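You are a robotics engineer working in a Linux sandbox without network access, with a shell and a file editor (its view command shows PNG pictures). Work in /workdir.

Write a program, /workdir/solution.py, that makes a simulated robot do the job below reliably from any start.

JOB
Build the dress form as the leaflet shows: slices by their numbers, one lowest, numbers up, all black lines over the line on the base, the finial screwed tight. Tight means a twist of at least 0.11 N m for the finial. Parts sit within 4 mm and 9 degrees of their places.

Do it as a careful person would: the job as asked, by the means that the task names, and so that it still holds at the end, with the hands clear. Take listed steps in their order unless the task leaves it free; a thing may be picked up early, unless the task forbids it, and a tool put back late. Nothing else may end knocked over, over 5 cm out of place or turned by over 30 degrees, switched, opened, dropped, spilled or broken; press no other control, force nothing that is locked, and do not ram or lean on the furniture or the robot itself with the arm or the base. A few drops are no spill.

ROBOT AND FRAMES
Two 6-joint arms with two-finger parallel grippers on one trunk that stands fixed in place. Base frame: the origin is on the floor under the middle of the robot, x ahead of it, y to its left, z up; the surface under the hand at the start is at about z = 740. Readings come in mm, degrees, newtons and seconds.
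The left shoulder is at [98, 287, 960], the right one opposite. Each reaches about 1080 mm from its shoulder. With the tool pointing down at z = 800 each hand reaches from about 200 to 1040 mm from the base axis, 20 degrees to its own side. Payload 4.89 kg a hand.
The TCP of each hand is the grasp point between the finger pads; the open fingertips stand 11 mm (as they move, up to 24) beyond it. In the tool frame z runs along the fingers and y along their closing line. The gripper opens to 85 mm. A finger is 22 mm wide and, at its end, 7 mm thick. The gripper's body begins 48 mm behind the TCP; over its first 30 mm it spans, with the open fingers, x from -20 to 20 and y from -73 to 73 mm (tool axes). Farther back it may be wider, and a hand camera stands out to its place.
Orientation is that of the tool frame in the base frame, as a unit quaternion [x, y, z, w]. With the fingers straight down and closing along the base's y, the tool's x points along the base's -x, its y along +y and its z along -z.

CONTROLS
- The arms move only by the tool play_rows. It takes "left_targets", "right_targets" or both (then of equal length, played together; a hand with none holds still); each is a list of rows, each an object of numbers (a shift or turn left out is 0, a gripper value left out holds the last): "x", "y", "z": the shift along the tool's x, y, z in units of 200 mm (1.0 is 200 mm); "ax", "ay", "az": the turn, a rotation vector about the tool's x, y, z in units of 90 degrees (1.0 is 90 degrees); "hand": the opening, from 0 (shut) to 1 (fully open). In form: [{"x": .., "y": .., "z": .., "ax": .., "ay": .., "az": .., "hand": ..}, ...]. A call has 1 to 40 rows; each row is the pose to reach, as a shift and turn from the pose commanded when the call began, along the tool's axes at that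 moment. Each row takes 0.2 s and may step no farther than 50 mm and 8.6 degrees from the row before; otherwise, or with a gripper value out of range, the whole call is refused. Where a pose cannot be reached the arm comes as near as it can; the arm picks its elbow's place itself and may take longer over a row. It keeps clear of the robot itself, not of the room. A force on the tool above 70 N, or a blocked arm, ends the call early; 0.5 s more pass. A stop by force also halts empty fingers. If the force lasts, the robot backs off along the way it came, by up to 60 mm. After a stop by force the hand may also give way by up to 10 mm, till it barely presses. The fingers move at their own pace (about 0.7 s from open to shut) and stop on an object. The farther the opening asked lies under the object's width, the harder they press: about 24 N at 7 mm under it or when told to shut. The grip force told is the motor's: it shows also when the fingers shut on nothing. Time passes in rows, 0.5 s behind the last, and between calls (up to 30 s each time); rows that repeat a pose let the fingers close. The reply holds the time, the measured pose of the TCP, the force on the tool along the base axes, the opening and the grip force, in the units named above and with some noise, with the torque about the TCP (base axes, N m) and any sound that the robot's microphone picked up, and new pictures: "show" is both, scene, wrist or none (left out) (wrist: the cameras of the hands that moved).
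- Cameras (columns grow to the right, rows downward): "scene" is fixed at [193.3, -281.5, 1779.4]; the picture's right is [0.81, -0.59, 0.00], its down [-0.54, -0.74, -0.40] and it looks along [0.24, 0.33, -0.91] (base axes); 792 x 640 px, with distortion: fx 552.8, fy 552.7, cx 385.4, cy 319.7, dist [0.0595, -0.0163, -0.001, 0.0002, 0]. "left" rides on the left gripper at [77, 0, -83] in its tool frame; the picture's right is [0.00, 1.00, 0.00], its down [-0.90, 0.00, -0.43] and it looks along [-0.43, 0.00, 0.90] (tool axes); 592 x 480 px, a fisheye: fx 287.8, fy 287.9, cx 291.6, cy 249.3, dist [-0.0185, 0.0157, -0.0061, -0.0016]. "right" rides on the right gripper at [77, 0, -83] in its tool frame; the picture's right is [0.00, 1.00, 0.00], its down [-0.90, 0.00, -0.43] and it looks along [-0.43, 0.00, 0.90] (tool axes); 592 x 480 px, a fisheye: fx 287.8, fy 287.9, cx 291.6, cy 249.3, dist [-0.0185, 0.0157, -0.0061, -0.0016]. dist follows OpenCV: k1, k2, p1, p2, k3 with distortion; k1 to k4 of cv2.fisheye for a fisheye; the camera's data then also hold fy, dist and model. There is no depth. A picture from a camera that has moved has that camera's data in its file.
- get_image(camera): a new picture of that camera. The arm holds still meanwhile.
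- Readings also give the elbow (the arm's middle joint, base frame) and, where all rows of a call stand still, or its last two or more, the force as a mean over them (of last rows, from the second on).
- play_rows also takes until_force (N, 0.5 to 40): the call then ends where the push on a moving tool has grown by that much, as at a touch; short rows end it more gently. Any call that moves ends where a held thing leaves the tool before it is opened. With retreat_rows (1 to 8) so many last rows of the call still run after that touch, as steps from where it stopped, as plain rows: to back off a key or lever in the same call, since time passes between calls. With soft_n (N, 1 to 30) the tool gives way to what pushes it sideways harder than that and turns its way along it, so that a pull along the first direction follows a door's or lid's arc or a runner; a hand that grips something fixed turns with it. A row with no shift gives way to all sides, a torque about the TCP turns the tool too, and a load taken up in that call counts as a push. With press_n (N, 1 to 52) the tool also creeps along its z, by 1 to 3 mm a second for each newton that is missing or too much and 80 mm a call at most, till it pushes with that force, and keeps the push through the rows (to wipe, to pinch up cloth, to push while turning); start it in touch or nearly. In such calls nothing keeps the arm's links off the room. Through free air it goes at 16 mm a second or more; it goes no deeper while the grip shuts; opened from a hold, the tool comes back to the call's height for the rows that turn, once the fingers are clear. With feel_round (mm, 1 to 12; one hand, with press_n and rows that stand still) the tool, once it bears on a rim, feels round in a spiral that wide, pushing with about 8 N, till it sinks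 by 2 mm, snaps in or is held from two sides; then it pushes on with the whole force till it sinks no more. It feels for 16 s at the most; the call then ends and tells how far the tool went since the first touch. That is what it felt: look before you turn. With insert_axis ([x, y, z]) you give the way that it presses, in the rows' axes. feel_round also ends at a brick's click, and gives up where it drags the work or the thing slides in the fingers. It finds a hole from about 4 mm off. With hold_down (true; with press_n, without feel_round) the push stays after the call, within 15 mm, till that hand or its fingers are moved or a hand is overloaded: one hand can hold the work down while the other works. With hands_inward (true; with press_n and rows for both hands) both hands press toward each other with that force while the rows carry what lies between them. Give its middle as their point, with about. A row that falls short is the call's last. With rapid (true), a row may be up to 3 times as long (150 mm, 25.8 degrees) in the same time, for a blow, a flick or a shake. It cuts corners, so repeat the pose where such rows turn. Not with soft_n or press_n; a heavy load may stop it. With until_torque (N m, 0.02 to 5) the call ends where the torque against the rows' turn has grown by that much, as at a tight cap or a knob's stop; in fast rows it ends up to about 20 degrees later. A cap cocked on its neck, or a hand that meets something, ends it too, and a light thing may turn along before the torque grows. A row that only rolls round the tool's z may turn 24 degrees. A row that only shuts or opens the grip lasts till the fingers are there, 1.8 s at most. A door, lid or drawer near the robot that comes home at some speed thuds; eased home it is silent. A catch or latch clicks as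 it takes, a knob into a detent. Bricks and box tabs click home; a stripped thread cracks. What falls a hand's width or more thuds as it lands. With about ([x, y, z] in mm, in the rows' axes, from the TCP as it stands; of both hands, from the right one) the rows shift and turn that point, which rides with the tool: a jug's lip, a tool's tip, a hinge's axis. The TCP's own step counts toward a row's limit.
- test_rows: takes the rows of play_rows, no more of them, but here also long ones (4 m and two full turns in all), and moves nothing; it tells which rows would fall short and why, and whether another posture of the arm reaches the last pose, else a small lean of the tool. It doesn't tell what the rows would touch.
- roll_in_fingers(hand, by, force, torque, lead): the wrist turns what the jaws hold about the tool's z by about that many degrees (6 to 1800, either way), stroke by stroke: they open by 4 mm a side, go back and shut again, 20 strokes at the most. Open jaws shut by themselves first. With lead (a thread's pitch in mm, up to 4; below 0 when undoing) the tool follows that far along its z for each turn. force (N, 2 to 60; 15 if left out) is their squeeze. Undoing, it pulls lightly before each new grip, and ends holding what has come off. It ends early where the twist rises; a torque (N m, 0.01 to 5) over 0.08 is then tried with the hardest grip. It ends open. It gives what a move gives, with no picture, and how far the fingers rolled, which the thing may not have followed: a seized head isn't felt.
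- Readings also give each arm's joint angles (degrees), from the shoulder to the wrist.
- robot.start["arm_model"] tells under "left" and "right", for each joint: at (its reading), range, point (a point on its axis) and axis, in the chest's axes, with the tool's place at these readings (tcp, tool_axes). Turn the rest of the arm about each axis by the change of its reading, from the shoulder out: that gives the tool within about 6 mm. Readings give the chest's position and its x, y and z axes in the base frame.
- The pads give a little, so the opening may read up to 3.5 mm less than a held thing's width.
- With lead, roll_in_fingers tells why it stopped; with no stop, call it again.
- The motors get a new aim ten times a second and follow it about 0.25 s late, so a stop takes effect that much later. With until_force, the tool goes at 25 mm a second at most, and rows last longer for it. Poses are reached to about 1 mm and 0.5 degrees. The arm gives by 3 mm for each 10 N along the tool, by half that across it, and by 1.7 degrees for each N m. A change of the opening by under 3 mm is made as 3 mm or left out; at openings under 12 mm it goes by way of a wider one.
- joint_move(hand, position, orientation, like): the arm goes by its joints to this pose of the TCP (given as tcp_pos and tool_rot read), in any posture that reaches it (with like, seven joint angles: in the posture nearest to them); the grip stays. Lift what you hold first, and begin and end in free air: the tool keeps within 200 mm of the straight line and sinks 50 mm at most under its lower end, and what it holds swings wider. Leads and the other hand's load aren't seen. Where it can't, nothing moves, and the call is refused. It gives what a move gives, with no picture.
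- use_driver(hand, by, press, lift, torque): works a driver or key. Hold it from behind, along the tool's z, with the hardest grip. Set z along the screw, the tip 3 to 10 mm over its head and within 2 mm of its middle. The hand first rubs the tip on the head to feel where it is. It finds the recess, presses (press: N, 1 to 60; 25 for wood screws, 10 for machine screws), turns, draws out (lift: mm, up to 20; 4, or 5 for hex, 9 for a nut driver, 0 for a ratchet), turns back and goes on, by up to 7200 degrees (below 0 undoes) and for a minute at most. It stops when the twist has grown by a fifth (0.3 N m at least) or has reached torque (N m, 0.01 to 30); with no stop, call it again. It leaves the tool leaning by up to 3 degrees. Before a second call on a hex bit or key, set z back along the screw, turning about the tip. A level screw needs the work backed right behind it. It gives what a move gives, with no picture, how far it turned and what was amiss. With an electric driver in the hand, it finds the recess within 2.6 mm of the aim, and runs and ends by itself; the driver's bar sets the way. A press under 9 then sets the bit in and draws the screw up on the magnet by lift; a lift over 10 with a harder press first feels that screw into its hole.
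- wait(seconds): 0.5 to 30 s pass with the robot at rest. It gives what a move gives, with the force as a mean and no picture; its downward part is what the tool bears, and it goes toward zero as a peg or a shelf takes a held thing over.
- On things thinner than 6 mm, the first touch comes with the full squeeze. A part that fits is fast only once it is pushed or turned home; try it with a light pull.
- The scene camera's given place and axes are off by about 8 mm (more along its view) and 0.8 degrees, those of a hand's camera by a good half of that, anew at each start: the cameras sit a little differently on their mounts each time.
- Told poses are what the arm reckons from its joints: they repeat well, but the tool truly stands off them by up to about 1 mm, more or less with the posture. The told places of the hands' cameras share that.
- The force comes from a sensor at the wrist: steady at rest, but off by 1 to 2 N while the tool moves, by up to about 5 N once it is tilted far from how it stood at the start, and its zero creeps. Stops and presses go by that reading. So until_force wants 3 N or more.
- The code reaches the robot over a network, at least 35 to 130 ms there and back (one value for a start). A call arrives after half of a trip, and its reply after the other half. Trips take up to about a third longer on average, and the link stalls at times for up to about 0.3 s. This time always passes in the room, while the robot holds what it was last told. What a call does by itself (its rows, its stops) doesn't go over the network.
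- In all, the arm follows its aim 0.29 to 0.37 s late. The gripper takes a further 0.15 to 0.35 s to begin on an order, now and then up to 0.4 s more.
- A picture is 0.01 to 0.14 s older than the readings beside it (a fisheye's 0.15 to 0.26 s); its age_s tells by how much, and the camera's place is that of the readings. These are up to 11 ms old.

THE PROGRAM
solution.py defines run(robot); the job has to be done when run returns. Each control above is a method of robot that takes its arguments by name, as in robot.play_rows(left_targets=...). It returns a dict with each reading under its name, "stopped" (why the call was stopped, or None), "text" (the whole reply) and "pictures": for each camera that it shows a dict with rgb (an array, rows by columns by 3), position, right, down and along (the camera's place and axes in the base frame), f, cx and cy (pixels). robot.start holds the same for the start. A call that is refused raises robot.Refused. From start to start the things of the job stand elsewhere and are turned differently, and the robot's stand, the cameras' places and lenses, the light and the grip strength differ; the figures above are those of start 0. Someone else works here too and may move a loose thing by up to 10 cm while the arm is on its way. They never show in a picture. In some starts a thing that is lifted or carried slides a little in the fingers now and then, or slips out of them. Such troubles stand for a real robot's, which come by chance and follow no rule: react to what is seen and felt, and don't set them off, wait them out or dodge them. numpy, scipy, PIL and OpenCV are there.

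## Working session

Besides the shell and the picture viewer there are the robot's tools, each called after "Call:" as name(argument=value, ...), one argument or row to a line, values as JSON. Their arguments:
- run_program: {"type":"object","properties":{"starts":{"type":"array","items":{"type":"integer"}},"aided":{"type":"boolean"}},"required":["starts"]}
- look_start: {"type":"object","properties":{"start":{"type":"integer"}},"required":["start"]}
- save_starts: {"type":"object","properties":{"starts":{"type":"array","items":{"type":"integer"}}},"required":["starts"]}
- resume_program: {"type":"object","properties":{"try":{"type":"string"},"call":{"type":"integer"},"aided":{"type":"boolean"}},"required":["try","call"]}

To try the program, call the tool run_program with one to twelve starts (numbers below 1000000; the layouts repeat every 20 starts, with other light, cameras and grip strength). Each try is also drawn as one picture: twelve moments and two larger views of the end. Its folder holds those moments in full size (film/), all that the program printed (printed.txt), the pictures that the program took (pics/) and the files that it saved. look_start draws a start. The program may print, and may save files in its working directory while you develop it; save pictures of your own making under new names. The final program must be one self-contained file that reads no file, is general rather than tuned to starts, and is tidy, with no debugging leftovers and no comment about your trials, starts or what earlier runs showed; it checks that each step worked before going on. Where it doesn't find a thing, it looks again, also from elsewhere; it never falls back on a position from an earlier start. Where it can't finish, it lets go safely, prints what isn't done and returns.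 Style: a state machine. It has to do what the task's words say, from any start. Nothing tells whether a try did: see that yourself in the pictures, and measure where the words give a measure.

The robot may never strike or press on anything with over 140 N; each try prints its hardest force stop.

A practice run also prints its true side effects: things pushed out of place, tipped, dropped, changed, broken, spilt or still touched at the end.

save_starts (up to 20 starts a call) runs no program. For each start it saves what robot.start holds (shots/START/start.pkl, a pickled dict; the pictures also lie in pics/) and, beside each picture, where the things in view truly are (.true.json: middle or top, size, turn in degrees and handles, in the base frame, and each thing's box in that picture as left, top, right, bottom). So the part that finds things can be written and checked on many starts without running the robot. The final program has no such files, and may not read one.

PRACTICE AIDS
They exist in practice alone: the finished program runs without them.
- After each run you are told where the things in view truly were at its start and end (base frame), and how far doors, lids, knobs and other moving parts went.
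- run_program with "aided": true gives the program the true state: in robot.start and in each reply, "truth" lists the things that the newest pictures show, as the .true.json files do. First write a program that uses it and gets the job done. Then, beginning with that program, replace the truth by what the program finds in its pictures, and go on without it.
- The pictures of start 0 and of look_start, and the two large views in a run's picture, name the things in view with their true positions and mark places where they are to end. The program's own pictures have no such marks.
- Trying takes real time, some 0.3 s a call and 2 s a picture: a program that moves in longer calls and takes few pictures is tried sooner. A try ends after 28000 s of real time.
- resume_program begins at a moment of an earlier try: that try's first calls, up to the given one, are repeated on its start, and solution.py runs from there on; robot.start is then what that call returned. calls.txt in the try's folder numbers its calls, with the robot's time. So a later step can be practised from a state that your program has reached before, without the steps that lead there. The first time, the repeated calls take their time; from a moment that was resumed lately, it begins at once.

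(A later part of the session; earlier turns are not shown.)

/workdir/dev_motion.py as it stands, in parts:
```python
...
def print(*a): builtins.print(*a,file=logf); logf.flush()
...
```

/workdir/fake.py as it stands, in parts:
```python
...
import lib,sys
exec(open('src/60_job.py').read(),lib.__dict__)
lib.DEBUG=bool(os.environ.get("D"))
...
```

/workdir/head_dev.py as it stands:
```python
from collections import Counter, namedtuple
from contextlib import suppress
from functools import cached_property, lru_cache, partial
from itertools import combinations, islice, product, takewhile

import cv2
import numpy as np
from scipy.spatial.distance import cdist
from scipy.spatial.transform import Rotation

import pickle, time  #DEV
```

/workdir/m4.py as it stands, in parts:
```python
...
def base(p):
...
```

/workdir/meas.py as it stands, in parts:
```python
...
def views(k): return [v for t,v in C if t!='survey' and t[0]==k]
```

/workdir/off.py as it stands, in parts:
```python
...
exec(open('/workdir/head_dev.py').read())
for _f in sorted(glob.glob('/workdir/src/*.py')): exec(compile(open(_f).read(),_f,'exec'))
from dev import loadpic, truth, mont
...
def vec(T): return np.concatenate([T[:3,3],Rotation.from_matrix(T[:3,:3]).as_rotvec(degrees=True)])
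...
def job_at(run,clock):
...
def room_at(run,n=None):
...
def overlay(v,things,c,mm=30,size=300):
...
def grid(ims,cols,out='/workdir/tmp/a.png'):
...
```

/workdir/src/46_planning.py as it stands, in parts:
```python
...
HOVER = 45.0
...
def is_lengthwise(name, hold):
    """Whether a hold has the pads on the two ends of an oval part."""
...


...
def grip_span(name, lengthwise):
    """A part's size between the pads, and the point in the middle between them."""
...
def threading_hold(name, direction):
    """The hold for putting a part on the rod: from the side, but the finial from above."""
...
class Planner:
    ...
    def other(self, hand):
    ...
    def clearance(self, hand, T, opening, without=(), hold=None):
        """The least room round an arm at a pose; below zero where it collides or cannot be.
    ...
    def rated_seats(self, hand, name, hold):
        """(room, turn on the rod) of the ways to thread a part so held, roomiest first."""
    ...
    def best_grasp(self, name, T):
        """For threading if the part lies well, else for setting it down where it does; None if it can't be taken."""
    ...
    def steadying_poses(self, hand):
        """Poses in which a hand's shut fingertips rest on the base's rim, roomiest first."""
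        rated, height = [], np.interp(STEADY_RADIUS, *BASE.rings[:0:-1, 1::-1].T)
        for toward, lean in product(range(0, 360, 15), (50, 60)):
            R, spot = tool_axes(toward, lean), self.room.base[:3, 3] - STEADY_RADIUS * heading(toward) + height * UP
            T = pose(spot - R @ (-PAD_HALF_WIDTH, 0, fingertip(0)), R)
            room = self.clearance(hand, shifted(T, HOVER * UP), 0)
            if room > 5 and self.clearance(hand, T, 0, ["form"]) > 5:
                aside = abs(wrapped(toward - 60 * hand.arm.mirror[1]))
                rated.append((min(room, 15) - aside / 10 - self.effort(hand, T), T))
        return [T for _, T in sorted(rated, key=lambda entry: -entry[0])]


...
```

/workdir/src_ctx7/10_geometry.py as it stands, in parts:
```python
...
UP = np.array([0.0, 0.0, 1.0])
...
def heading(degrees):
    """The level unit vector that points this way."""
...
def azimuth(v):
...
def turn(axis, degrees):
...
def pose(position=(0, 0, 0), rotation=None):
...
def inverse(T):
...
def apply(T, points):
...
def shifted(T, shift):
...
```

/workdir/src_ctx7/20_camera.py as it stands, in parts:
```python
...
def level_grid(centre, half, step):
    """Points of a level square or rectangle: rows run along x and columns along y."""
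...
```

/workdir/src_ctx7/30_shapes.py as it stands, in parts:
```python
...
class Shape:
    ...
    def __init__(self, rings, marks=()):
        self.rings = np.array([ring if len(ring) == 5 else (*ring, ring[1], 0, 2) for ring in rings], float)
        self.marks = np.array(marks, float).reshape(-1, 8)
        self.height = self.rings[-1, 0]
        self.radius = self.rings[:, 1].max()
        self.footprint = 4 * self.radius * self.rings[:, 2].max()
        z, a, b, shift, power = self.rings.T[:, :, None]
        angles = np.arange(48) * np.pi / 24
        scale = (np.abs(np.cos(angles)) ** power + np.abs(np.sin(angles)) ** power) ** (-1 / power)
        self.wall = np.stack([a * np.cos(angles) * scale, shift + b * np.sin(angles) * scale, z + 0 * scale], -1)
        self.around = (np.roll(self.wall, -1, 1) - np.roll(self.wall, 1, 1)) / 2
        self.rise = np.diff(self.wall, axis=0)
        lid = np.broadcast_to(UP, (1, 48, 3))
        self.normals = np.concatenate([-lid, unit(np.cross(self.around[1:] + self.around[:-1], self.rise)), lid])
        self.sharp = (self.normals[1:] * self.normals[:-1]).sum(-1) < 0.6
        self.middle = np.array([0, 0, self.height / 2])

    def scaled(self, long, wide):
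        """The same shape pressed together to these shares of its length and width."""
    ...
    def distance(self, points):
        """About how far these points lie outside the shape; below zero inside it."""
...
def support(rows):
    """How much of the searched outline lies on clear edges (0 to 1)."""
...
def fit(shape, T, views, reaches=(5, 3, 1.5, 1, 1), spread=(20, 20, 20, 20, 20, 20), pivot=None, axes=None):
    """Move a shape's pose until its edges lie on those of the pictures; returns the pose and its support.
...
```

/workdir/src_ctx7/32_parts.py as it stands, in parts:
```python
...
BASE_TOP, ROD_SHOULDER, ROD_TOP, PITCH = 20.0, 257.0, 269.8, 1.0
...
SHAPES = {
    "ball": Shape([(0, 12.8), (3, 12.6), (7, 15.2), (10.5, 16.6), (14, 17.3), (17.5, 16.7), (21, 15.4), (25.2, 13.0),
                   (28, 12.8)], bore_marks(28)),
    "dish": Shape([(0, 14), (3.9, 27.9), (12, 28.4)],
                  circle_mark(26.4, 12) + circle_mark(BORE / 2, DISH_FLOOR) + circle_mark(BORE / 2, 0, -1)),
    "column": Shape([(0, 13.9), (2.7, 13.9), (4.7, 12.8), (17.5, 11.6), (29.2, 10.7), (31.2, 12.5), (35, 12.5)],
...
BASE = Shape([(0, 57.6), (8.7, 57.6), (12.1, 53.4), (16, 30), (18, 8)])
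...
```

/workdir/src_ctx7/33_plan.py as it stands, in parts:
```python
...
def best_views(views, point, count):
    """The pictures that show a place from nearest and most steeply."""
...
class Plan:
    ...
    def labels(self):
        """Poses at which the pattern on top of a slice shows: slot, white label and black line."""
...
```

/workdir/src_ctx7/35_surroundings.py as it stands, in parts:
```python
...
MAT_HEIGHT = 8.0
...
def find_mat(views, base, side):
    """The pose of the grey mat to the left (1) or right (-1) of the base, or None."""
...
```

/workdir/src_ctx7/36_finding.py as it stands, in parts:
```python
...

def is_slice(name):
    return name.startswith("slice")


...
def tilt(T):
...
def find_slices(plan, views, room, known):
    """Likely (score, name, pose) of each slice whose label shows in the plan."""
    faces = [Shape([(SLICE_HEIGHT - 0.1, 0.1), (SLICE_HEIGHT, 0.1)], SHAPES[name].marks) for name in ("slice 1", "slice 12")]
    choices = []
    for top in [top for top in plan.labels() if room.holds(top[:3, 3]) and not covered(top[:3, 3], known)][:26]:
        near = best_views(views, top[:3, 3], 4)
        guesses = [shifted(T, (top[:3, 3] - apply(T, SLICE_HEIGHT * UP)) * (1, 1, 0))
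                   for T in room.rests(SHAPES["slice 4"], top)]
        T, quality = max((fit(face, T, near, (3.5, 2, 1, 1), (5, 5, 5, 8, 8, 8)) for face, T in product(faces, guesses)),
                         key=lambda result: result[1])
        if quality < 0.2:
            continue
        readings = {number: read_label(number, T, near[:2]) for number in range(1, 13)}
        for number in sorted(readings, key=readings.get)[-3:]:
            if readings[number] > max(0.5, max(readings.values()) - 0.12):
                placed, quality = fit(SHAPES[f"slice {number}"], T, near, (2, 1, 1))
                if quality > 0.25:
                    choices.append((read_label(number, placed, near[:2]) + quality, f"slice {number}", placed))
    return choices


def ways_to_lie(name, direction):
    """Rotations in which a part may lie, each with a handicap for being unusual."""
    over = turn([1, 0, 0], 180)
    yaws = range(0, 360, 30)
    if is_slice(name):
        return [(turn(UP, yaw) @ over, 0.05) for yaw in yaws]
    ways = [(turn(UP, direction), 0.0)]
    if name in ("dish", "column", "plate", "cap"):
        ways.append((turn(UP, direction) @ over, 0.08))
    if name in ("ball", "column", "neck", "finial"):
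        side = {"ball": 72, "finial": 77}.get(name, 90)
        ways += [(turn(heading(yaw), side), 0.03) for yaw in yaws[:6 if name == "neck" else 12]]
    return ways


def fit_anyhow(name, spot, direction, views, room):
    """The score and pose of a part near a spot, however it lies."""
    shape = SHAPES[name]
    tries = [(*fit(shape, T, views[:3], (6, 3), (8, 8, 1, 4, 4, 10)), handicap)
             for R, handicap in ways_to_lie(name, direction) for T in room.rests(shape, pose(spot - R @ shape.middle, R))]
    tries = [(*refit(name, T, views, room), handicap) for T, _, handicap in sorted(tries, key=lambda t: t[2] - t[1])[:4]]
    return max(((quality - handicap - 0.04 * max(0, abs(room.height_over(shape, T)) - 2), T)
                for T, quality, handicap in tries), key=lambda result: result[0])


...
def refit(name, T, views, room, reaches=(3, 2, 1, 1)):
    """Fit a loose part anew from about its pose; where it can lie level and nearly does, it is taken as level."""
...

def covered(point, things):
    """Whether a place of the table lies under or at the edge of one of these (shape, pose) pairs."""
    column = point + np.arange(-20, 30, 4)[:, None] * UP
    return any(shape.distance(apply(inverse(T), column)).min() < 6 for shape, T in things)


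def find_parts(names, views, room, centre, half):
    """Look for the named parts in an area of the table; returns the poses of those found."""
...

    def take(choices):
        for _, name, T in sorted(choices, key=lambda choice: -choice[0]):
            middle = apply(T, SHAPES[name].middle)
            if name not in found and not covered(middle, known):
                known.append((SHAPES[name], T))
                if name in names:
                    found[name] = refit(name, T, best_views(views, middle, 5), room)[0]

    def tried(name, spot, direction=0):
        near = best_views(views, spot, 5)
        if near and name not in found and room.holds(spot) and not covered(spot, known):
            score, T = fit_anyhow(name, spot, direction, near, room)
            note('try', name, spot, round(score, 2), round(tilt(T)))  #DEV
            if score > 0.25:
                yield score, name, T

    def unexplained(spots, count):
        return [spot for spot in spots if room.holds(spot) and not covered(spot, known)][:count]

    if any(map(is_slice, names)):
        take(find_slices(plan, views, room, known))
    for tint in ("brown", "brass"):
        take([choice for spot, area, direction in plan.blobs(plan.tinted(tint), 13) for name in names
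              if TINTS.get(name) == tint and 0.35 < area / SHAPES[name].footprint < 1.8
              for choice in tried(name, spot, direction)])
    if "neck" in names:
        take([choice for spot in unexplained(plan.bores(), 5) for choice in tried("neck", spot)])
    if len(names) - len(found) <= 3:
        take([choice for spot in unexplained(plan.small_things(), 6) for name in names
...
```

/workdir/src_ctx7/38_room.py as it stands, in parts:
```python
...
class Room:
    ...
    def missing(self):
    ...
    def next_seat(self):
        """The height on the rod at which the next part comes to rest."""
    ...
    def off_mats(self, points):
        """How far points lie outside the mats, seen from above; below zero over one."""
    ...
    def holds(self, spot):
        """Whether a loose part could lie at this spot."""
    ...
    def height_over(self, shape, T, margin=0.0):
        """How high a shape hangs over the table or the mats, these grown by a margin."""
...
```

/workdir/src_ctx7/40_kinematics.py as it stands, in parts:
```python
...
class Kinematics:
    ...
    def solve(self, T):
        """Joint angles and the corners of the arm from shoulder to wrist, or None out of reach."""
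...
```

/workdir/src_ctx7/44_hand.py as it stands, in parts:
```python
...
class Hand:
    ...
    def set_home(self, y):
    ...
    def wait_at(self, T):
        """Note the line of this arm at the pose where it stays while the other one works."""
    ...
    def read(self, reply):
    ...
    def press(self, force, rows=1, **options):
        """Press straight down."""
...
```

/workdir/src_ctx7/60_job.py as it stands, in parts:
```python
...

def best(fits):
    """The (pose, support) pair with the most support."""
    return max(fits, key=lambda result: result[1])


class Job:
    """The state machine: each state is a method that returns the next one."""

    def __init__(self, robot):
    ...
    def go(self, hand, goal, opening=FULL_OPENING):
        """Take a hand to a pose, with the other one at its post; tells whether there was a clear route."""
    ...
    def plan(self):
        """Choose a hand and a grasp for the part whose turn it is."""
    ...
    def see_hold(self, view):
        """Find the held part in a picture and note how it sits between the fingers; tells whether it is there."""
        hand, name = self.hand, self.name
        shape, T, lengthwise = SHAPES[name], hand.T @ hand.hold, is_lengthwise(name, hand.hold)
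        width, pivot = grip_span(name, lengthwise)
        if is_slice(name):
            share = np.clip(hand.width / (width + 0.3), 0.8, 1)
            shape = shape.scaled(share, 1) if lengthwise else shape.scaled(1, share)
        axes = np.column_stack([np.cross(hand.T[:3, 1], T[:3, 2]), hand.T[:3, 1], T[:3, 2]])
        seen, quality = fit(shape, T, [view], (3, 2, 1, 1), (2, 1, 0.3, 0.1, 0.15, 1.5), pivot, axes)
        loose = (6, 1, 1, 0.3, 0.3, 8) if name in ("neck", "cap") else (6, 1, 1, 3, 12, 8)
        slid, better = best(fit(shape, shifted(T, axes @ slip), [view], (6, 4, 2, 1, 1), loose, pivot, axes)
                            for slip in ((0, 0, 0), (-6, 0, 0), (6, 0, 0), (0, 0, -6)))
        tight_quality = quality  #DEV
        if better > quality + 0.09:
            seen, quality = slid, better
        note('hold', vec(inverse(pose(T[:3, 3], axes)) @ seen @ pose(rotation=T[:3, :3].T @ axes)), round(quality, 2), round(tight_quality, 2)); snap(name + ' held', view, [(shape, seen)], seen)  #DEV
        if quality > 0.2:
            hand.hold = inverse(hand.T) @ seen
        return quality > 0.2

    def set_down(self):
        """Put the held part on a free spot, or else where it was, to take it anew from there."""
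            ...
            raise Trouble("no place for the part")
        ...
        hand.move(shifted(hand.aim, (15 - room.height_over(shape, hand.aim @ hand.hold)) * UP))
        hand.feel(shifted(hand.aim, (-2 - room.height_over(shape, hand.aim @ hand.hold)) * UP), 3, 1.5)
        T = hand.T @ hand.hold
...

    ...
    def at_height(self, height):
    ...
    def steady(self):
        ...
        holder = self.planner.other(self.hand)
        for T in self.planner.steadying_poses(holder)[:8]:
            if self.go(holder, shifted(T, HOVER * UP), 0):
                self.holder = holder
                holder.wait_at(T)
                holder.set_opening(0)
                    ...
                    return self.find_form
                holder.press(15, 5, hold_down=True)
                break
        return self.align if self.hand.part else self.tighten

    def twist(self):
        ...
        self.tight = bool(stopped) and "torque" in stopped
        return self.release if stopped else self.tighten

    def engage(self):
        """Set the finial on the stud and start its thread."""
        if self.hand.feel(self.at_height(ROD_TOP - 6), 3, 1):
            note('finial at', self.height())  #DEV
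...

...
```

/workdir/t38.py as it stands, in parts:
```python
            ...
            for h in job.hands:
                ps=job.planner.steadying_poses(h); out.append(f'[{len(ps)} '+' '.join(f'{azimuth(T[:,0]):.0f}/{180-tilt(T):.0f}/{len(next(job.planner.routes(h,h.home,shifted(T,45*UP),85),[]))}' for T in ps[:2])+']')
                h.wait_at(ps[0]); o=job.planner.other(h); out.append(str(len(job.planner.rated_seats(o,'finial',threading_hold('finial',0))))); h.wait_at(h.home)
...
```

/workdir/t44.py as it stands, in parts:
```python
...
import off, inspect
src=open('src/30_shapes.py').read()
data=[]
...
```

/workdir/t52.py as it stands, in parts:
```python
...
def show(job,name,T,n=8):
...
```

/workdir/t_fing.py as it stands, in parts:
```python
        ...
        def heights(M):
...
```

```bash
cd /workdir && cat > t53.py <<'EOF'
import sys
src=open('/workdir/off.py').read().replace('/workdir/src/',f'/workdir/{sys.argv[1]}/')
exec(src); from itertools import chain
for f in sorted(glob.glob('runs/013*/room001.pkl'))+[f'runs/011_start{s}/room001.pkl' for s in (1,10,12,13,17,19)]:
    run=f.split('/')[1]; job=job_at(run,0); room=job.room
    if run<'013': room.mats=[find_mat(room_at(run,1)[1],room.base,s) for s in (1,-1)]
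    job.hands[1].set_home(np.clip(room.wall + 230, -480, -320))
    out=[]; t=time.time(); most=0
    for name in list(SHAPES):
        if name not in room.loose: out.append('?'); room.built[name]=pose(room.next_seat()*UP); continue
        for h in job.hands: h.aim=h.home
        job.planner.checks=0
        g=job.planner.best_grasp(name,room.loose[name]); most=max(most,job.planner.checks)
        out.append('NONE:'+name if g is None else g.hand.side[0]+('' if g.rest is None else '*')+'L'*is_lengthwise(name,g.hold))
        if name=='finial':
            for h in job.hands:
                ps=job.planner.steadying_poses(h); out.append(f'[{len(ps)} '+' '.join(f'{azimuth(T[:,0]):.0f}/{180-tilt(T):.0f}/z{h.arm.solve(T)[1][3:,2].min():.0f}' for T in ps[:2])+']')
                if ps: h.wait_at(ps[0]); o=job.planner.other(h); out.append(str(len(job.planner.rated_seats(o,'finial',threading_hold('finial',0))))); h.wait_at(h.home)
        del room.loose[name]; room.built[name]=pose(room.next_seat()*UP)
    print(run[2:].replace('start',''),' '.join(out),round(time.time()-t),most,flush=True)
EOF
(timeout 550 python3 t53.py src_ctx7 > tmp/old.txt 2>&1 &) ; timeout 550 python3 t53.py src > tmp/new.txt 2>&1; sleep 5; paste -d'\n' tmp/old.txt tmp/new.txt
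```

```text
3_0 r l* l r r* l r* l l r l r l r l l l* r r [21 -60/60/z829 -60/50/z876] 17 [19 75/60/z837 60/60/z818] 17 9 0
3_0 r l* l r r l r* l l r l r l r l l l* r r [20 -60/60/z829 -60/50/z876] 17 [18 75/60/z837 60/50/z866] 17 8 2093
3_14 r* l l r r* l r l l r l* r l l l l* l r r* [23 -60/60/z826 -60/50/z875] 17 [20 60/60/z824 75/60/z847] 17 9 0
3_14 r* l l r r* l r l l r l* r l l l l* l r r* [21 -60/60/z826 -60/50/z875] 17 [18 60/60/z824 75/60/z847] 17 9 2272
3_16 r l l r r* l r l r r* l r l r l l l r r* [20 -60/60/z818 -75/60/z836] 17 [19 60/60/z831 60/50/z878] 17 7 0
3_16 r l l r r* l r l r r* l r l r l l l r r* [20 -75/60/z836 -90/50/z910] 17 [19 60/60/z831 60/50/z878] 17 6 1281
3_18 r l l r r* l r l l r l r l r l l l r r [26 -60/60/z816 -75/60/z832] 17 [29 60/50/z876 75/60/z867] 17 6 0
3_18 r l l r r* l r l l r l r l r l l l r r [25 -75/60/z832 -60/50/z863] 17 [31 60/60/z831 60/50/z876] 17 6 711
3_2 r l l r r* l* r* l l* r l r* l r l l* l* r r [27 -60/60/z819 -60/50/z867] 17 [25 60/50/z870 75/60/z850] 17 10 0
3_2 r l l r r* r r* l l* r l r* l r l l* l* r r [26 -60/50/z867 -75/60/z842] 17 [25 60/50/z870 75/60/z850] 17 9 1571
3_3 r l r* r r r r l* l r* r r l r l* r l r r* [17 -75/60/z828 -60/50/z863] 16 [23 60/60/z842 60/50/z886] 17 10 0
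3_3 r l r* r r r r l* l r* r r l r l* r l r r* [16 -75/60/z828 -60/50/z863] 16 [23 60/60/z842 60/50/z886] 17 10 2120
3_4 r l l r* r l* r* l l r l r l r l* r r* r r [10 -75/60/z822 -90/60/z844] 17 [19 90/60/z896 60/60/z870] 17 9 0
3_4 r l l r* r l* r* l l r l r l r l* r r* r r [9 -90/60/z844 -75/50/z870] 17 [19 90/60/z896 60/60/z870] 17 9 2129
3_5 r l l r r l r l l* r*L l*L r* l r l* r l r r [19 -75/60/z828 -60/60/z814] 17 [26 75/60/z879 105/60/z896] 16 9 0
3_5 r l l r r l r l l r*L l* r* l r l* r l r r [18 -75/60/z828 -60/50/z862] 17 [26 75/60/z879 105/60/z896] 16 7 778
3_6 r l l r* r l* r l* l* r l* r* l* r l* l* l* r r [19 -60/60/z820 -60/50/z869] 17 [24 60/60/z832 75/60/z864] 8 9 0
3_6 r l l r* r l* r l* l* r l* r* l* r l* l* l* r r [17 -60/50/z869 -75/60/z839] 17 [22 60/60/z832 75/60/z864] 8 9 1724
3_7 r l l r* r* l r l l ? l r* l l l l l* r r [21 -60/60/z823 -60/50/z871] 17 [21 60/60/z824 75/60/z849] 17 8 0
3_7 r l l r* r* l r l l ? l r* l l l l l* r r [20 -60/60/z823 -60/50/z871] 17 [19 60/60/z824 75/60/z849] 17 8 2330
3_8 r l l r r* r r l r r l* r l* r r l l r r* [17 -75/60/z830 -60/50/z863] 16 [25 60/60/z836 75/60/z876] 17 8 0
3_8 r l l r r* r r l r r l* r l* r r l l r r* [16 -75/60/z830 -60/50/z863] 16 [25 60/60/z836 75/60/z876] 17 8 1233
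3_9 r l l r r l r l* l r* l r l r l* l l r r* [20 -60/60/z819 -60/50/z867] 17 [20 60/60/z834 60/50/z882] 15 6 0
3_9 r l l r r l r l* l r* l r l r l* l l r r* [18 -60/50/z867 -75/60/z836] 17 [18 60/60/z834 60/50/z882] 15 6 1200
1_1 l* l l r* r r r* l l r l r l r l* l l* r r [19 -60/60/z815 -75/60/z828] 17 [22 60/60/z843 60/50/z886] 17 10 0
1_1 l* l l r* r r r* l l r l r l r l* l l* r r [18 -75/60/z828 -90/60/z857] 17 [22 60/60/z843 60/50/z886] 17 9 1774
1_10 r l l* l r* l r* l* l* r* l r* l r* l l l r r* [20 -75/60/z828 -60/60/z815] 17 [27 60/60/z845 60/50/z889] 17 9 0
1_10 r l l* l r* l r* l* l* r* l r* l r* l l l r r* [18 -75/60/z828 -60/50/z863] 17 [25 60/60/z845 60/50/z889] 17 10 1865
1_12 r l l* r r l r l* l r l r l r l l l r r* [20 -75/60/z832 -60/50/z864] 17 [22 60/60/z837 60/50/z882] 17 8 0
1_12 r l l* r r l r l* l r l r l r l l l r r* [21 -75/60/z832 -60/50/z864] 17 [21 60/60/z837 60/50/z882] 17 8 2273
1_13 r l l r* l l r l l* l l l l r* l* l l r r [21 -60/60/z823 -60/50/z872] 17 [22 60/60/z827 60/50/z875] 17 7 0
1_13 r l l r* l l r l l* l l l l r* l* l l r r [18 -60/50/z872 -75/60/z845] 17 [20 60/60/z827 60/50/z875] 17 7 841
1_17 r l l r r l r* l* l* r* l r* l r* l r l r r [24 -60/60/z823 -75/60/z846] 17 [23 60/60/z827 60/50/z875] 17 7 0
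1_17 r l l r r l r* l* l* r* l r* l r* l r l r r [22 -60/60/z823 -75/60/z846] 17 [21 60/60/z827 60/50/z875] 17 7 658
1_19 r l l r r* l r l l r r r l* r l l* l r r [23 -60/60/z817 -75/60/z834] 17 [24 60/60/z831 60/50/z878] 17 6 0
1_19 r l l r r* l r l l r r r l* r l l* l r r [22 -75/60/z834 -90/50/z907] 17 [24 60/60/z831 60/50/z878] 17 6 664
```

```bash
cd /workdir && grep -n 'finial engage' runs/013_start9/log.txt | head -1; n=$(grep -n 'finial engage' runs/013_start9/log.txt | head -1 | cut -d: -f1); sed -n "$((n-22)),$((n+14))p" runs/013_start9/log.txt | cut -c1-210; grep -h '^hold' runs/013_start*/log.txt | awk '{gsub(/[\[\]]/," "); if (($4>2||$4<-2||$2>2.5||$2<-2.5)) print}' | head -40
```

```text
1237:== finial engage 1591.3 cpu 85
== finial plan 1571.1 cpu 83
grasp right [ 540.04  -75.72  740.      0.     -0.   -179.92] tool az -180 lean 0 direct 48 
== finial approach 1571.1 cpu 84
r 2  [540.04 -75.72 817.33] err [ 0.06  0.32  0.27 -0.    0.11  0.03] F [0.  0.2 0.3] w 48.5 0.1 t 1573.7  
seen [ 3.88  0.15 -0.   -0.   -0.   -0.02] 0.37 True
   snap 123
== finial grip 1573.7 cpu 84
r 2  [536.16 -75.87 817.33] err [-0.16 -0.33 -0.03  0.    0.    0.05] F [0.1 0.5 0.3] w 48.5 0.0 t 1575.0  
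r 9 {'until_force': 4} [536.16 -75.87 772.33] err [ 0.24 -0.23  0.07 -0.    0.11  0.05] F [0.1 0.5 0.9] w 48.5 0.0 t 1577.5  
r 1  [536.16 -75.87 772.33] err [ 0.24 -0.23  0.17 -0.    0.11  0.05] F [0.17 0.59 0.97] w 25.6 20.1 t 1579.5  
r 1  [536.16 -75.87 772.33] err [ 0.24 -0.23  0.17 -0.    0.11  0.05] F [0.13 0.59 1.02] w 25.6 19.5 t 1580.5  
r 4  [536.16 -75.87 817.33] err [ 0.04 -0.33 -0.33 -0.    0.11  0.05] F [0.  0.3 0.6] w 25.6 19.4 t 1582.0  
== finial align 1582.0 cpu 84
r 17  [ 723.78  -95.18 1052.13] err [-0.78 -0.72  0.67 -0.22 -0.13 -0.37] F [-0.1  0.2  0.4] w 25.6 20.3 t 1587.0  
r 5  [ 714.05  -40.03 1052.13] err [-0.15  0.33 -0.03  0.24 -0.09 -0.02] F [0.5 0.1 0.2] w 25.6 19.6 t 1588.8  
hold [ 3.81  0.43 -5.88  0.07 -0.97 -0.  ] 0.63 0.34
   snap 124
rod (array([-2.22, -0.29]), 0.35) (array([-2.71, -0.59]), 0.37) (array([2.49, 0.49]), 0.18)
   snap 125
   snap 126
r 8  [ 664.79  -77.94 1051.07] err [-0.19 -0.16  0.43  0.14  0.19 -0.02] F [-0.1  0.1  0.6] w 25.6 19.7 t 1591.3  
rel [  0.33   0.02 273.22  -0.17  -0.17  -0.02]
== finial engage 1591.3 cpu 85
r 10 {'until_force': 3} [ 664.72  -78.   1041.8 ] err [-0.22  0.1   1.    0.1   0.01 -0.01] F [-0.1  0.   2.4] w 25.6 19.9 t 1594.0  
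r 4  [ 664.72  -78.   1057.07] err [-0.42  0.2   0.13  0.09  0.12 -0.01] F [0.2 0.5 0.1] w 25.6 20.0 t 1595.6  
== finial align 1595.6 cpu 85
r 8  [ 718.09  -96.97 1058.1 ] err [ 0.21 -0.13  0.4   0.06 -0.27 -0.02] F [0.3 0.1 0.6] w 25.6 19.4 t 1598.3  
r 5  [ 708.37  -41.82 1058.03] err [-0.17  0.32 -0.03  0.06 -0.27 -0.02] F [0.2 0.1 0.4] w 25.6 19.6 t 1600.1  
hold [-0.21 -0.1  -0.   -0.   -0.   -0.  ] 0.64 0.64
   snap 127
rod (array([ 0.07, -0.15]), 0.4) (array([ 0.  , -0.05]), 0.4) (array([ 0.16, -0.22]), 0.4)
   snap 128
   snap 129
r 8  [ 665.16  -78.   1051.07] err [ 0.04  0.   -0.07 -0.32  0.15 -0.02] F [0.2 0.4 0.6] w 25.6 19.3 t 1602.7  
rel [  0.1    0.2  272.72   0.29  -0.21  -0.02]
== finial engage 1602.7 cpu 85
r 9 {'until_force': 3} [ 665.18  -78.   1042.12] err [ 0.12 -0.1   0.38 -0.21  0.1  -0.01] F [0.1 0.1 1.9] w 25.6 19.9 t 1605.2  
holder 59.99999999999999 59.999999999999986 True  -0.53  0.56  0.21 
hold  -2.86  0.55  0.    0.   -0.    0.    0.63 0.63
holder -59.99999999999999 59.999999999999986 True  -0.3   0.23 -0.09 
hold   0.88  0.77 -5.81  0.36  0.61 -0.03  0.67 0.43
holder -59.99999999999999 59.999999999999986 True   0.3  -0.07 -0.09 
holder -59.99999999999999 59.999999999999986 True   0.1   0.23 -0.09 
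holder -59.99999999999999 59.999999999999986 True  0.4  0.13 0.11 
holder -59.99999999999999 59.999999999999986 True   0.7   0.13 -0.29 
holder -59.99999999999999 59.999999999999986 True   0.6  -0.47  0.01 
holder -59.99999999999999 59.999999999999986 True  0.42 0.71 0.31 
hold  -2.62  0.46  0.06 -0.   -0.   -0.19  0.52 0.52
holder -75.00000000000003 59.999999999999986 True  0.34 0.53 0.41 
holder -75.00000000000003 59.999999999999986 True  0.97 0.46 0.11 
hold  -3.69  0.4   0.42  0.57  2.35  0.45  0.43 0.23
holder -59.99999999999999 59.999999999999986 True  0.07 0.04 0.81 
holder -59.99999999999999 59.999999999999986 True  -0.17 -0.03  0.31 
holder -75.00000000000003 59.999999999999986 True  0.83 0.39 0.61 
hold   2.73  0.28 -5.89 -0.32 -0.1   0.5   0.59 0.35
holder -59.99999999999999 59.999999999999986 True  0.27 0.51 0.01 
hold   1.28  0.48 -5.98  0.24 -0.07 -0.    0.66 0.38
holder -59.99999999999999 59.999999999999986 True   0.77 -0.09  0.41 
hold   3.74  0.76 -5.89  0.44  0.34 -0.08  0.58 0.38
holder -59.99999999999999 59.999999999999986 True  0.27 0.81 0.11 
hold   3.96  0.56 -5.9   0.14 -0.11 -0.06  0.6 0.41
holder -59.99999999999999 59.999999999999986 True  -0.13  0.51  0.11 
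hold   3.13  0.21 -5.84 -0.13  0.12  0.    0.59 0.4
holder -59.99999999999999 59.999999999999986 True  0.07 0.31 0.21 
hold   3.42  0.23 -5.86 -0.13 -0.13 -0.    0.63 0.43
holder -59.99999999999999 59.999999999999986 True   0.37 -0.49  0.31 
hold   3.87  0.39 -5.86  0.07  0.26 -0.03  0.6 0.4
hold   3.81  0.43 -5.88  0.07 -0.97 -0.    0.63 0.34
```

```bash
cd /workdir && n=$(grep -n 'finial steady' runs/013_start2/log.txt | head -1 | cut -d: -f1); sed -n "$n,\$p" runs/013_start2/log.txt | grep -v snap | cut -c1-330; grep -h '^twist' runs/013_start*/log.txt | awk '{for(i=1;i<=NF;i++) if ($i ~ /\]$/) {print $(i+1); break}}' | tr '\n' ' '
```

```text
== finial steady 1070.7 cpu 55
r 15  [ 340.  -367.4 1220. ] err [-1.4   1.   -0.5  -0.11 -0.34 -0.23] F [-0.6  0.8 -0.2] w 25.7 20.6 t 1074.8  
l 21  [407.68  39.99 820.19] err [-0.48  0.21 -0.39  0.1   0.06 -0.11] F [ 0.8 -0.5  1.2] w 0.0 14.4 t 1079.8  
l 1  [407.34  40.14 819.92] err [-0.14  0.06 -0.12  0.03  0.02 -0.03] F [ 0.72 -0.38  1.1 ] w 0.0 14.4 t 1080.8  
l 8 {'until_force': 5} [407.68  39.99 783.19] err [ 0.32  0.61 -0.49  0.1   0.06 -0.11] F [ 0.5 -0.5  1.3] w 0.0 13.7 t 1083.1  
l 9 {'until_force': 4} [407.68  39.99 775.5 ] err [ 0.42  0.71  0.    0.02 -0.08 -0.13] F [ 1.4 -0.7  2. ] w 0.0 14.0 t 1085.3 stopped in row 8 (left hand): the force on the tool changed by as much as was asked; the c 
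holder -59.99999999999999 59.999999999999986 True [0.42 0.71 0.31]
l 5 {'press_n': 15, 'hold_down': True} [407.8  40.8 775.3] err [ 0.    0.    0.   -0.32 -0.47 -0.17] F [ 0.62  1.46 12.54] w 0.0 11.8 t 1087.0  
== finial align 1087.0 cpu 55
r 12  [ 481.83  -46.31 1052.13] err [-0.03  0.41 -0.33  0.23 -0.02  0.12] F [-0.5  0.  -0.1] w 25.7 21.1 t 1090.5  
r 5  [ 490.11    9.08 1052.13] err [ 0.09  0.22  0.17 -0.01 -0.11  0.12] F [-0.5  0.1  0.5] w 25.7 21.0 t 1092.3  
hold [ 0.48 -0.16  0.   -0.   -0.    0.  ] 0.62 0.62
rod (array([0.19, 0.62]), 0.58) (array([0.17, 0.62]), 0.58) (array([0.21, 0.62]), 0.58)
r 8  [ 437.12  -10.52 1045.13] err [-0.42  0.02 -0.23 -0.01 -0.12  0.12] F [-0.3 -0.5  1. ] w 25.7 20.8 t 1094.8  
rel [  0.35   0.04 272.57  -0.01   0.12   0.12]
== finial engage 1094.8 cpu 56
r 9 {'until_force': 3} [ 436.97  -10.51 1041.3 ] err [ 0.03 -0.29  0.    0.    0.04  0.08] F [ 1.  -1.   0.7] w 25.7 20.9 t 1096.7 stopped in row 6 (right hand): the force on the tool changed by as much as was asked; the  
finial at 268.9681878705221
twist [ 437.5   -11.   1040.9   -13.45 -178.81   -0.  ] 38.4 clock: 1148.6 | fingers rolled: 720.0 | strokes: 6
== finial tighten 1148.6 cpu 56
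r 2  [ 437.57  -10.75 1036.87] err [-0.47 -0.35 -0.07 -0.23  0.02  0.  ] F [-0.5 -0.1  0.6] w 38.4 0.0 t 1149.8  
twist [ 437.    -10.8  1033.8   -12.75 -178.97    1.08] 38.4 clock: 1202.7 | fingers rolled: 720.0 | strokes: 6
== finial tighten 1202.7 cpu 56
r 3  [ 437.57  -10.75 1036.87] err [ 0.73 -0.35  0.43  0.11 -0.01  0.01] F [-0.4  0.7  0.3] w 38.4 0.1 t 1204.2  
twist [ 437.4   -11.   1035.8    -8.79 -179.21    0.36] 38.4 clock: 1265.1 | fingers rolled: 669.0 | strokes: 7 | stopped: the twist at the wrist rose to the torque asked for
== finial release 1265.1 cpu 57
r 1  [ 437.4  -11.  1035.8] err [-0.2   0.    0.1  -0.01 -0.11  0.  ] F [-0.59  0.32  0.03] w 41.7 0.0 t 1266.7  
r 5  [ 438.11  -10.75 1105.8 ] err [-0.01 -0.05 -0.6  -0.01 -0.11  0.  ] F [0.1 0.3 0.8] w 41.7 0.2 t 1268.4  
== finial inspect 1268.4 cpu 57
l 4  [407.8  40.8 820.3] err [ 0.3  -0.2  -4.7   0.1   0.06 -0.11] F [ 0.8 -0.6  0.6] w 0.0 13.9 t 1269.9  
l 2  [407.8  40.8 820.3] err [-0.4  -0.2   0.6   0.02 -0.08 -0.13] F [ 0.7 -1.3  0.2] w 0.0 13.4 t 1271.1  
l 21  [ 340.  440. 1220.] err [-1.9   0.6  -1.3  -0.23  0.11  0.34] F [ 0.2 -0.8  0.7] w 0.0 13.8 t 1276.2  
== finial check_finial 1276.2 cpu 57
r 18  [ 437.57 -113.39 1040.27] err [ 0.73 -0.21 -0.47  0.28 -0.13 -0.1 ] F [ 0.8 -2.   2.2] w 85.2 0.0 t 1280.8  
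r 9  [ 503.55  -89.37 1040.27] err [-0.35 -0.13 -0.17 -0.16  0.3  -0.1 ] F [-0.2 -1.1  1.4] w 85.2 0.0 t 1283.5  
finial seen [ 0.24 -0.57  0.69 -0.   -0.    0.  ] 0.52 True
== None finish 1283.5 cpu 57
r 15  [ 340.  -367.4 1220. ] err [ 0.1   0.3  -0.2   0.    0.23 -0.11] F [-0.4  0.3  0. ] w 85.2 0.1 t 1287.6  
38.4 38.4 38.4 38.5 38.0 38.5 38.4 38.4 38.4 38.3 38.0 38.3 38.4 38.4 38.4 38.4 38.4 38.4 38.1 38.1 38.1 38.8 38.4 38.4 
```

```bash
cd /workdir && python3 - <<'EOF'
def sub(f,a,b,n=1):
    s=open(f).read(); assert s.count(a)==n,(f,a,s.count(a)); open(f,'w').write(s.replace(a,b))
R='src/38_room.py'
s=open(R).read().rstrip('\n')+'''


class Heap:
    """The things round a spot, on which a fallen part may have come to lie."""

    def __init__(self, room, spot, things):
        self.room, self.grid = room, level_grid((*spot[:2], room.table), 70, 2.0)
        self.heights = np.zeros(self.grid.shape[:2])
        column = self.grid[:, :, None] + np.arange(2, 34, 1.5)[:, None] * UP
        for shape, T in things:
            if np.linalg.norm((apply(T, shape.middle) - spot)[:2]) < shape.radius + 45:
                inside = shape.distance(apply(inverse(T), column)) < 0
                self.heights = np.maximum(self.heights, (column[..., 2] * inside).max(2))

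    def lack(self, points):
        """How far each set of points has to rise to lie on top of the things, the mats and the table."""
        cells = np.clip(np.rint((points[..., :2] - self.grid[0, 0, :2]) / 2), 0, len(self.grid) - 1).astype(int)
        floor = self.room.table + MAT_HEIGHT * (self.room.off_mats(points) < 0)
        return (np.maximum(self.heights[cells[..., 0], cells[..., 1]], floor) - points[..., 2]).max(-1)

    def rests(self, shape, T):
        """The poses in which a shape would rest over a place without these things and, if it differs, on them."""
        rests = self.room.rests(shape, T)
        if self.lack(apply(rests[0], shape.solid)) < 3:
            return rests
        middle = apply(T, shape.middle)
        tips = [pose(middle, turn(heading(toward), angle)) @ pose(-middle) @ T
                for toward, angle in product(range(0, 360, 20), range(0, 45, 4))]
        lacks = self.lack(np.array([apply(tip, shape.solid) for tip in tips]))
        return rests + [shifted(tips[lacks.argmin()], lacks.min() * UP)]

    def misfit(self, shape, T):
        """By how much a shape at this pose hangs in the air or sinks into what it lies on."""
        return min(abs(self.room.height_over(shape, T)), abs(self.lack(apply(T, shape.solid))))

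'''
open(R,'w').write(s+'\n')
sub('src/30_shapes.py',"""        self.middle = np.array([0, 0, self.height / 2])
""","""        self.middle = np.array([0, 0, self.height / 2])
        self.solid = np.concatenate([self.wall[:, ::2] * (share, share, 1) for share in (1, 0.7, 0.4)]).reshape(-1, 3)
""")
F='src/36_finding.py'
sub(F,"""    for top in [top for top in plan.labels() if room.holds(top[:3, 3]) and not covered(top[:3, 3], known)][:26]:
""","""    for top in [top for top in plan.labels() if room.holds(top[:3, 3]) and not covered(top[:3, 3], known, -9)][:26]:
""")
sub(F,"""                   for T in room.rests(SHAPES["slice 4"], top)]""","""                   for T in Heap(room, top[:3, 3], known).rests(SHAPES["slice 4"], top)]""")
sub(F,"""    if name in ("ball", "column", "neck", "finial"):
        side = {"ball": 72, "finial": 77}.get(name, 90)
        ways += [(turn(heading(yaw), side), 0.03) for yaw in yaws[:6 if name == "neck" else 12]]
""","""    if name in ON_SIDE:
        ways += [(turn(heading(yaw), ON_SIDE[name]), 0.08 if name == "cap" else 0.03)
                 for yaw in yaws[:6 if name == "neck" else 12]]
""")
sub(F,"""

def is_slice(name):""","""ON_SIDE = {"ball": 72, "column": 90, "neck": 90, "cap": 84, "finial": 77}  # the tilt of a part that lies on its side


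def is_slice(name):""")
sub(F,"""def fit_anyhow(name, spot, direction, views, room):
    \"\"\"The score and pose of a part near a spot, however it lies.\"\"\"
    shape = SHAPES[name]
    tries = [(*fit(shape, T, views[:3], (6, 3), (8, 8, 1, 4, 4, 10)), handicap)
             for R, handicap in ways_to_lie(name, direction) for T in room.rests(shape, pose(spot - R @ shape.middle, R))]
    tries = [(*refit(name, T, views, room), handicap) for T, _, handicap in sorted(tries, key=lambda t: t[2] - t[1])[:4]]
    return max(((quality - handicap - 0.04 * max(0, abs(room.height_over(shape, T)) - 2), T)
                for T, quality, handicap in tries), key=lambda result: result[0])
""","""def fit_anyhow(name, spot, direction, views, heap):
    \"\"\"The pose and score of a part near a spot, however it lies.\"\"\"
    shape = SHAPES[name]
    tries = [(*fit(shape, T, views[:3], (6, 3), (8, 8, 1, 4, 4, 10)), handicap)
             for R, handicap in ways_to_lie(name, direction)
             for T in heap.rests(shape, pose(spot - R @ shape.middle, R))]
    tries = [(*refit(name, T, views, heap.room), handicap)
             for T, _, handicap in sorted(tries, key=lambda entry: entry[2] - entry[1])[:4]]
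    return best((T, quality - handicap - 0.04 * max(0, heap.misfit(shape, T) - 2)) for T, quality, handicap in tries)
""")
sub(F,"""        T, quality = max((fit(face, T, near, (3.5, 2, 1, 1), (5, 5, 5, 8, 8, 8)) for face, T in product(faces, guesses)),
                         key=lambda result: result[1])
""","""        T, quality = best(fit(face, T, near, (3.5, 2, 1, 1), (5, 5, 5, 8, 8, 8)) for face, T in product(faces, guesses))
""")
sub(F,"""def covered(point, things):
    \"\"\"Whether a place of the table lies under or at the edge of one of these (shape, pose) pairs.\"\"\"
    column = point + np.arange(-20, 30, 4)[:, None] * UP
    return any(shape.distance(apply(inverse(T), column)).min() < 6 for shape, T in things)
""","""def covered(point, things, margin=6):
    \"\"\"Whether a place lies under or within a margin of one of these (shape, pose) pairs; the base doesn't count.\"\"\"
    column = point + np.arange(-20, 30, 4)[:, None] * UP
    return any(shape.distance(apply(inverse(T), column), margin < 0).min() < margin
               for shape, T in things if shape is not BASE)
""")
sub(F,"""            if name not in found and not covered(middle, known):""","""            if name not in found and not covered(middle, known, margin):""")
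sub(F,"""    def take(choices):""","""    def take(choices, margin=6):""")
sub(F,"""        take(find_slices(plan, views, room, known))""","""        take(find_slices(plan, views, room, known), -9)""")
sub(F,"""            score, T = fit_anyhow(name, spot, direction, near, room)""","""            T, score = fit_anyhow(name, spot, direction, near, Heap(room, spot, known))""")
J='src/60_job.py'
sub(J,'''def best(fits):
    """The (pose, support) pair with the most support."""
    return max(fits, key=lambda result: result[1])


''','')
s=open('src/30_shapes.py').read().rstrip('\n')+'''


def best(fits):
    """The (pose, support) pair with the most support."""
    return max(fits, key=lambda result: result[1])

'''
open('src/30_shapes.py','w').write(s+'\n')
EOF
tail -c 200 src/30_shapes.py | cat -A | tail -5; tail -c 100 src_ctx7/30_shapes.py | cat -A | tail -4
```

```text
def best(fits):$
    """The (pose, support) pair with the most support."""$
    return max(fits, key=lambda result: result[1])$
$
$
rn T, support(np.concatenate([trace(shape, T, view, 1) for view in views] + [np.zeros((0, 10))]))$
$
$
```

```bash
cd /workdir && diff -u src_ctx7/36_finding.py src/36_finding.py | grep '^[+-]' | cut -c1-140; grep -c 'class Heap' src/38_room.py; grep -n 'def best' src/*.py
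```

```text
--- src_ctx7/36_finding.py	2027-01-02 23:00:38.122131583 +0000
+++ src/36_finding.py	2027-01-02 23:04:29.757341905 +0000
+ON_SIDE = {"ball": 72, "column": 90, "neck": 90, "cap": 84, "finial": 77}  # the tilt of a part that lies on its side
-    for top in [top for top in plan.labels() if room.holds(top[:3, 3]) and not covered(top[:3, 3], known)][:26]:
+    for top in [top for top in plan.labels() if room.holds(top[:3, 3]) and not covered(top[:3, 3], known, -9)][:26]:
-                   for T in room.rests(SHAPES["slice 4"], top)]
-        T, quality = max((fit(face, T, near, (3.5, 2, 1, 1), (5, 5, 5, 8, 8, 8)) for face, T in product(faces, guesses)),
-                         key=lambda result: result[1])
+                   for T in Heap(room, top[:3, 3], known).rests(SHAPES["slice 4"], top)]
+        T, quality = best(fit(face, T, near, (3.5, 2, 1, 1), (5, 5, 5, 8, 8, 8)) for face, T in product(faces, guesses))
-    if name in ("ball", "column", "neck", "finial"):
-        side = {"ball": 72, "finial": 77}.get(name, 90)
-        ways += [(turn(heading(yaw), side), 0.03) for yaw in yaws[:6 if name == "neck" else 12]]
+    if name in ON_SIDE:
+        ways += [(turn(heading(yaw), ON_SIDE[name]), 0.08 if name == "cap" else 0.03)
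+                 for yaw in yaws[:6 if name == "neck" else 12]]
-def fit_anyhow(name, spot, direction, views, room):
-    """The score and pose of a part near a spot, however it lies."""
+def fit_anyhow(name, spot, direction, views, heap):
+    """The pose and score of a part near a spot, however it lies."""
-             for R, handicap in ways_to_lie(name, direction) for T in room.rests(shape, pose(spot - R @ shape.middle, R))]
-    tries = [(*refit(name, T, views, room), handicap) for T, _, handicap in sorted(tries, key=lambda t: t[2] - t[1])[:4]]
-    return max(((quality - handicap - 0.04 * max(0, abs(room.height_over(shape, T)) - 2), T)
-                for T, quality, handicap in tries), key=lambda result: result[0])
+             for R, handicap in ways_to_lie(name, direction)
+             for T in heap.rests(shape, pose(spot - R @ shape.middle, R))]
+    tries = [(*refit(name, T, views, heap.room), handicap)
+             for T, _, handicap in sorted(tries, key=lambda entry: entry[2] - entry[1])[:4]]
+    return best((T, quality - handicap - 0.04 * max(0, heap.misfit(shape, T) - 2)) for T, quality, handicap in tries)
-def covered(point, things):
-    """Whether a place of the table lies under or at the edge of one of these (shape, pose) pairs."""
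+def covered(point, things, margin=6):
+    """Whether a place lies under or within a margin of one of these (shape, pose) pairs; the base doesn't count."""
-    return any(shape.distance(apply(inverse(T), column)).min() < 6 for shape, T in things)
+    return any(shape.distance(apply(inverse(T), column), margin < 0).min() < margin
+               for shape, T in things if shape is not BASE)
-    def take(choices):
+    def take(choices, margin=6):
-            if name not in found and not covered(middle, known):
+            if name not in found and not covered(middle, known, margin):
-            score, T = fit_anyhow(name, spot, direction, near, room)
+            T, score = fit_anyhow(name, spot, direction, near, Heap(room, spot, known))
-        take(find_slices(plan, views, room, known))
+        take(find_slices(plan, views, room, known), -9)
1
src/30_shapes.py:153:def best(fits):
src/33_plan.py:3:def best_views(views, point, count):
src/46_planning.py:290:    def best_grasp(self, name, T):
```

```bash
cd /workdir && cat > ed.py <<'EOF'
def sub(f,a,b,n=1):
    f='/workdir/'+f; s=open(f).read(); assert s.count(a)==n,(f,a,s.count(a)); open(f,'w').write(s.replace(a,b))
EOF
python3 - <<'EOF'
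from ed import sub
F='src/36_finding.py'
sub(F,'''def covered(point, things, margin=6):
    """Whether a place lies under or within a margin of one of these (shape, pose) pairs; the base doesn't count."""
    column = point + np.arange(-20, 30, 4)[:, None] * UP
    return any(shape.distance(apply(inverse(T), column), margin < 0).min() < margin
               for shape, T in things if shape is not BASE)
''','''def inside(point, things):
    """Whether a point lies in one of these (shape, pose) pairs."""
    return any(shape.distance(apply(inverse(T), point)) < 2 for shape, T in things)


def covered(point, things):
    """Whether a place of the table lies under or at the edge of one of these things other than the base."""
    column = point + np.arange(-20, 30, 4)[:, None] * UP
    return any(shape.distance(apply(inverse(T), column)).min() < 6 for shape, T in things if shape is not BASE)
''')
sub(F,"if room.holds(top[:3, 3]) and not covered(top[:3, 3], known, -9)][:26]:","if room.holds(top[:3, 3])][:26]:")
sub(F,"    def take(choices, margin=6):","    def take(choices, is_taken=covered):")
sub(F,"not covered(middle, known, margin):","not is_taken(middle, known):")
sub(F,"take(find_slices(plan, views, room, known), -9)","take(find_slices(plan, views, room, known), inside)")
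J='src/60_job.py'
sub(J,'''        slid, better = best(fit(shape, shifted(T, axes @ slip), [view], (6, 4, 2, 1, 1), loose, pivot, axes)
                            for slip in ((0, 0, 0), (-6, 0, 0), (6, 0, 0), (0, 0, -6)))
''','''        slips = [((x, 0, 0), loose) for x in (0, -6, 6)] + [((0, 0, -5), (1, 1, 3, *loose[3:]))]
        slid, better = best(fit(shape, shifted(T, axes @ slip), [view], (6, 4, 2, 1, 1), spread, pivot, axes)
                            for slip, spread in slips)
''')
sub(J,"(-2 - room.height_over(shape, hand.aim @ hand.hold))","(-8 - room.height_over(shape, hand.aim @ hand.hold))")
sub(J,"self.at_height(ROD_TOP - 6), 3, 1)","self.at_height(ROD_TOP - 10), 3, 1)")
sub(J,'''        for T in self.planner.steadying_poses(holder)[:8]:
            if self.go(holder, shifted(T, HOVER * UP), 0):
                self.holder = holder
''','''        for T in islice(filter(self.planner.is_untried, self.planner.steadying_poses(holder)), 8):
            if self.go(holder, shifted(T, HOVER * UP), 0):
                self.holder = holder
                self.planner.failed.append(T)
''')
sub(J,'''                holder.press(15, 5, hold_down=True)
''','''                holder.press(15, 5, hold_down=True)
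                self.planner.failed.pop()
''')
sub(J,'''        return self.release if stopped else self.tighten
''','''        there = self.hand.width > grip_span("finial", False)[0] + 5
        return self.tighten if there and not stopped else self.release
''')
sub('src/46_planning.py','''if room > 5 and self.clearance(hand, T, 0, ["form"]) > 5:''','''if room > 5 and self.clearance(hand, T, 0, ["form"]) > 11:''')
EOF
ls runs/013_start5/room*.pkl; cat > t54.py <<'EOF'
from t52 import *
import off
run='013_start5'
for f in sorted(glob.glob(f'runs/{run}/room*.pkl'))[2:6]:
    n=int(f[-7:-4]); room,views=room_at(run,n); t=time.time()
    found=find_parts(room.missing(),views,room,room.base[:3,3],(300,600))
    print(n,room.missing(),{k:(vec(T),round(tilt(T))) for k,T in found.items()},round(time.time()-t,1))
    if 'slice 4' in found and tilt(found['slice 4'])>3: keep=(found['slice 4'],views,room)
T,views,room=keep
grid([overlay(v,[(SHAPES['slice 4'],T)],apply(T,(0,0,7)),60,320) for v in best_views(views,T[:3,3],4)],4)
job=job_at(run,5000); job.room.loose['slice 4']=T
for h in job.hands: h.aim=h.home; h.part=None
show(job,'slice 4',T)
EOF
timeout 500 python3 t54.py
```

```text
runs/013_start5/room001.pkl
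runs/013_start5/room044.pkl
runs/013_start5/room049.pkl
runs/013_start5/room051.pkl
runs/013_start5/room053.pkl
runs/013_start5/room055.pkl
runs/013_start5/room057.pkl
runs/013_start5/room059.pkl
runs/013_start5/room061.pkl
runs/013_start5/room063.pkl
runs/013_start5/room065.pkl
runs/013_start5/room067.pkl
49 ['slice 4'] {'slice 4': (array([377.31, -95.48, 751.47, -24.23, -13.73, 166.88]), 19)} 4.8
51 ['slice 4'] {'slice 4': (array([377.17, -95.52, 751.93, -24.08, -13.59, 166.83]), 19)} 5.0
53 ['slice 4'] {'slice 4': (array([377.8 , -95.4 , 750.46, -24.65, -13.52, 166.86]), 19)} 5.3
55 ['slice 4'] {'slice 4': (array([377.39, -95.54, 751.64, -24.53, -14.56, 166.86]), 19)} 4.9
slice 4 [377.39 -95.54 751.64 -24.53 -14.56 166.86] 19 10 322 0.4
   right -20 46 rest 0 66 contact 9.5
   right 164 32 rest 0 66 contact 8.5
   right -16 32 rest 0 66 contact 8.5
   right -12 19 rest 0 66 contact 8.5
   left -20 46 rest 0 66 contact 9.5
   right 168 19 rest 0 66 contact 8.5
   left 164 32 rest 0 66 contact 8.5
   left -16 32 rest 0 66 contact 8.5
  BEST right -20 46 rest 0 905 1.1
```

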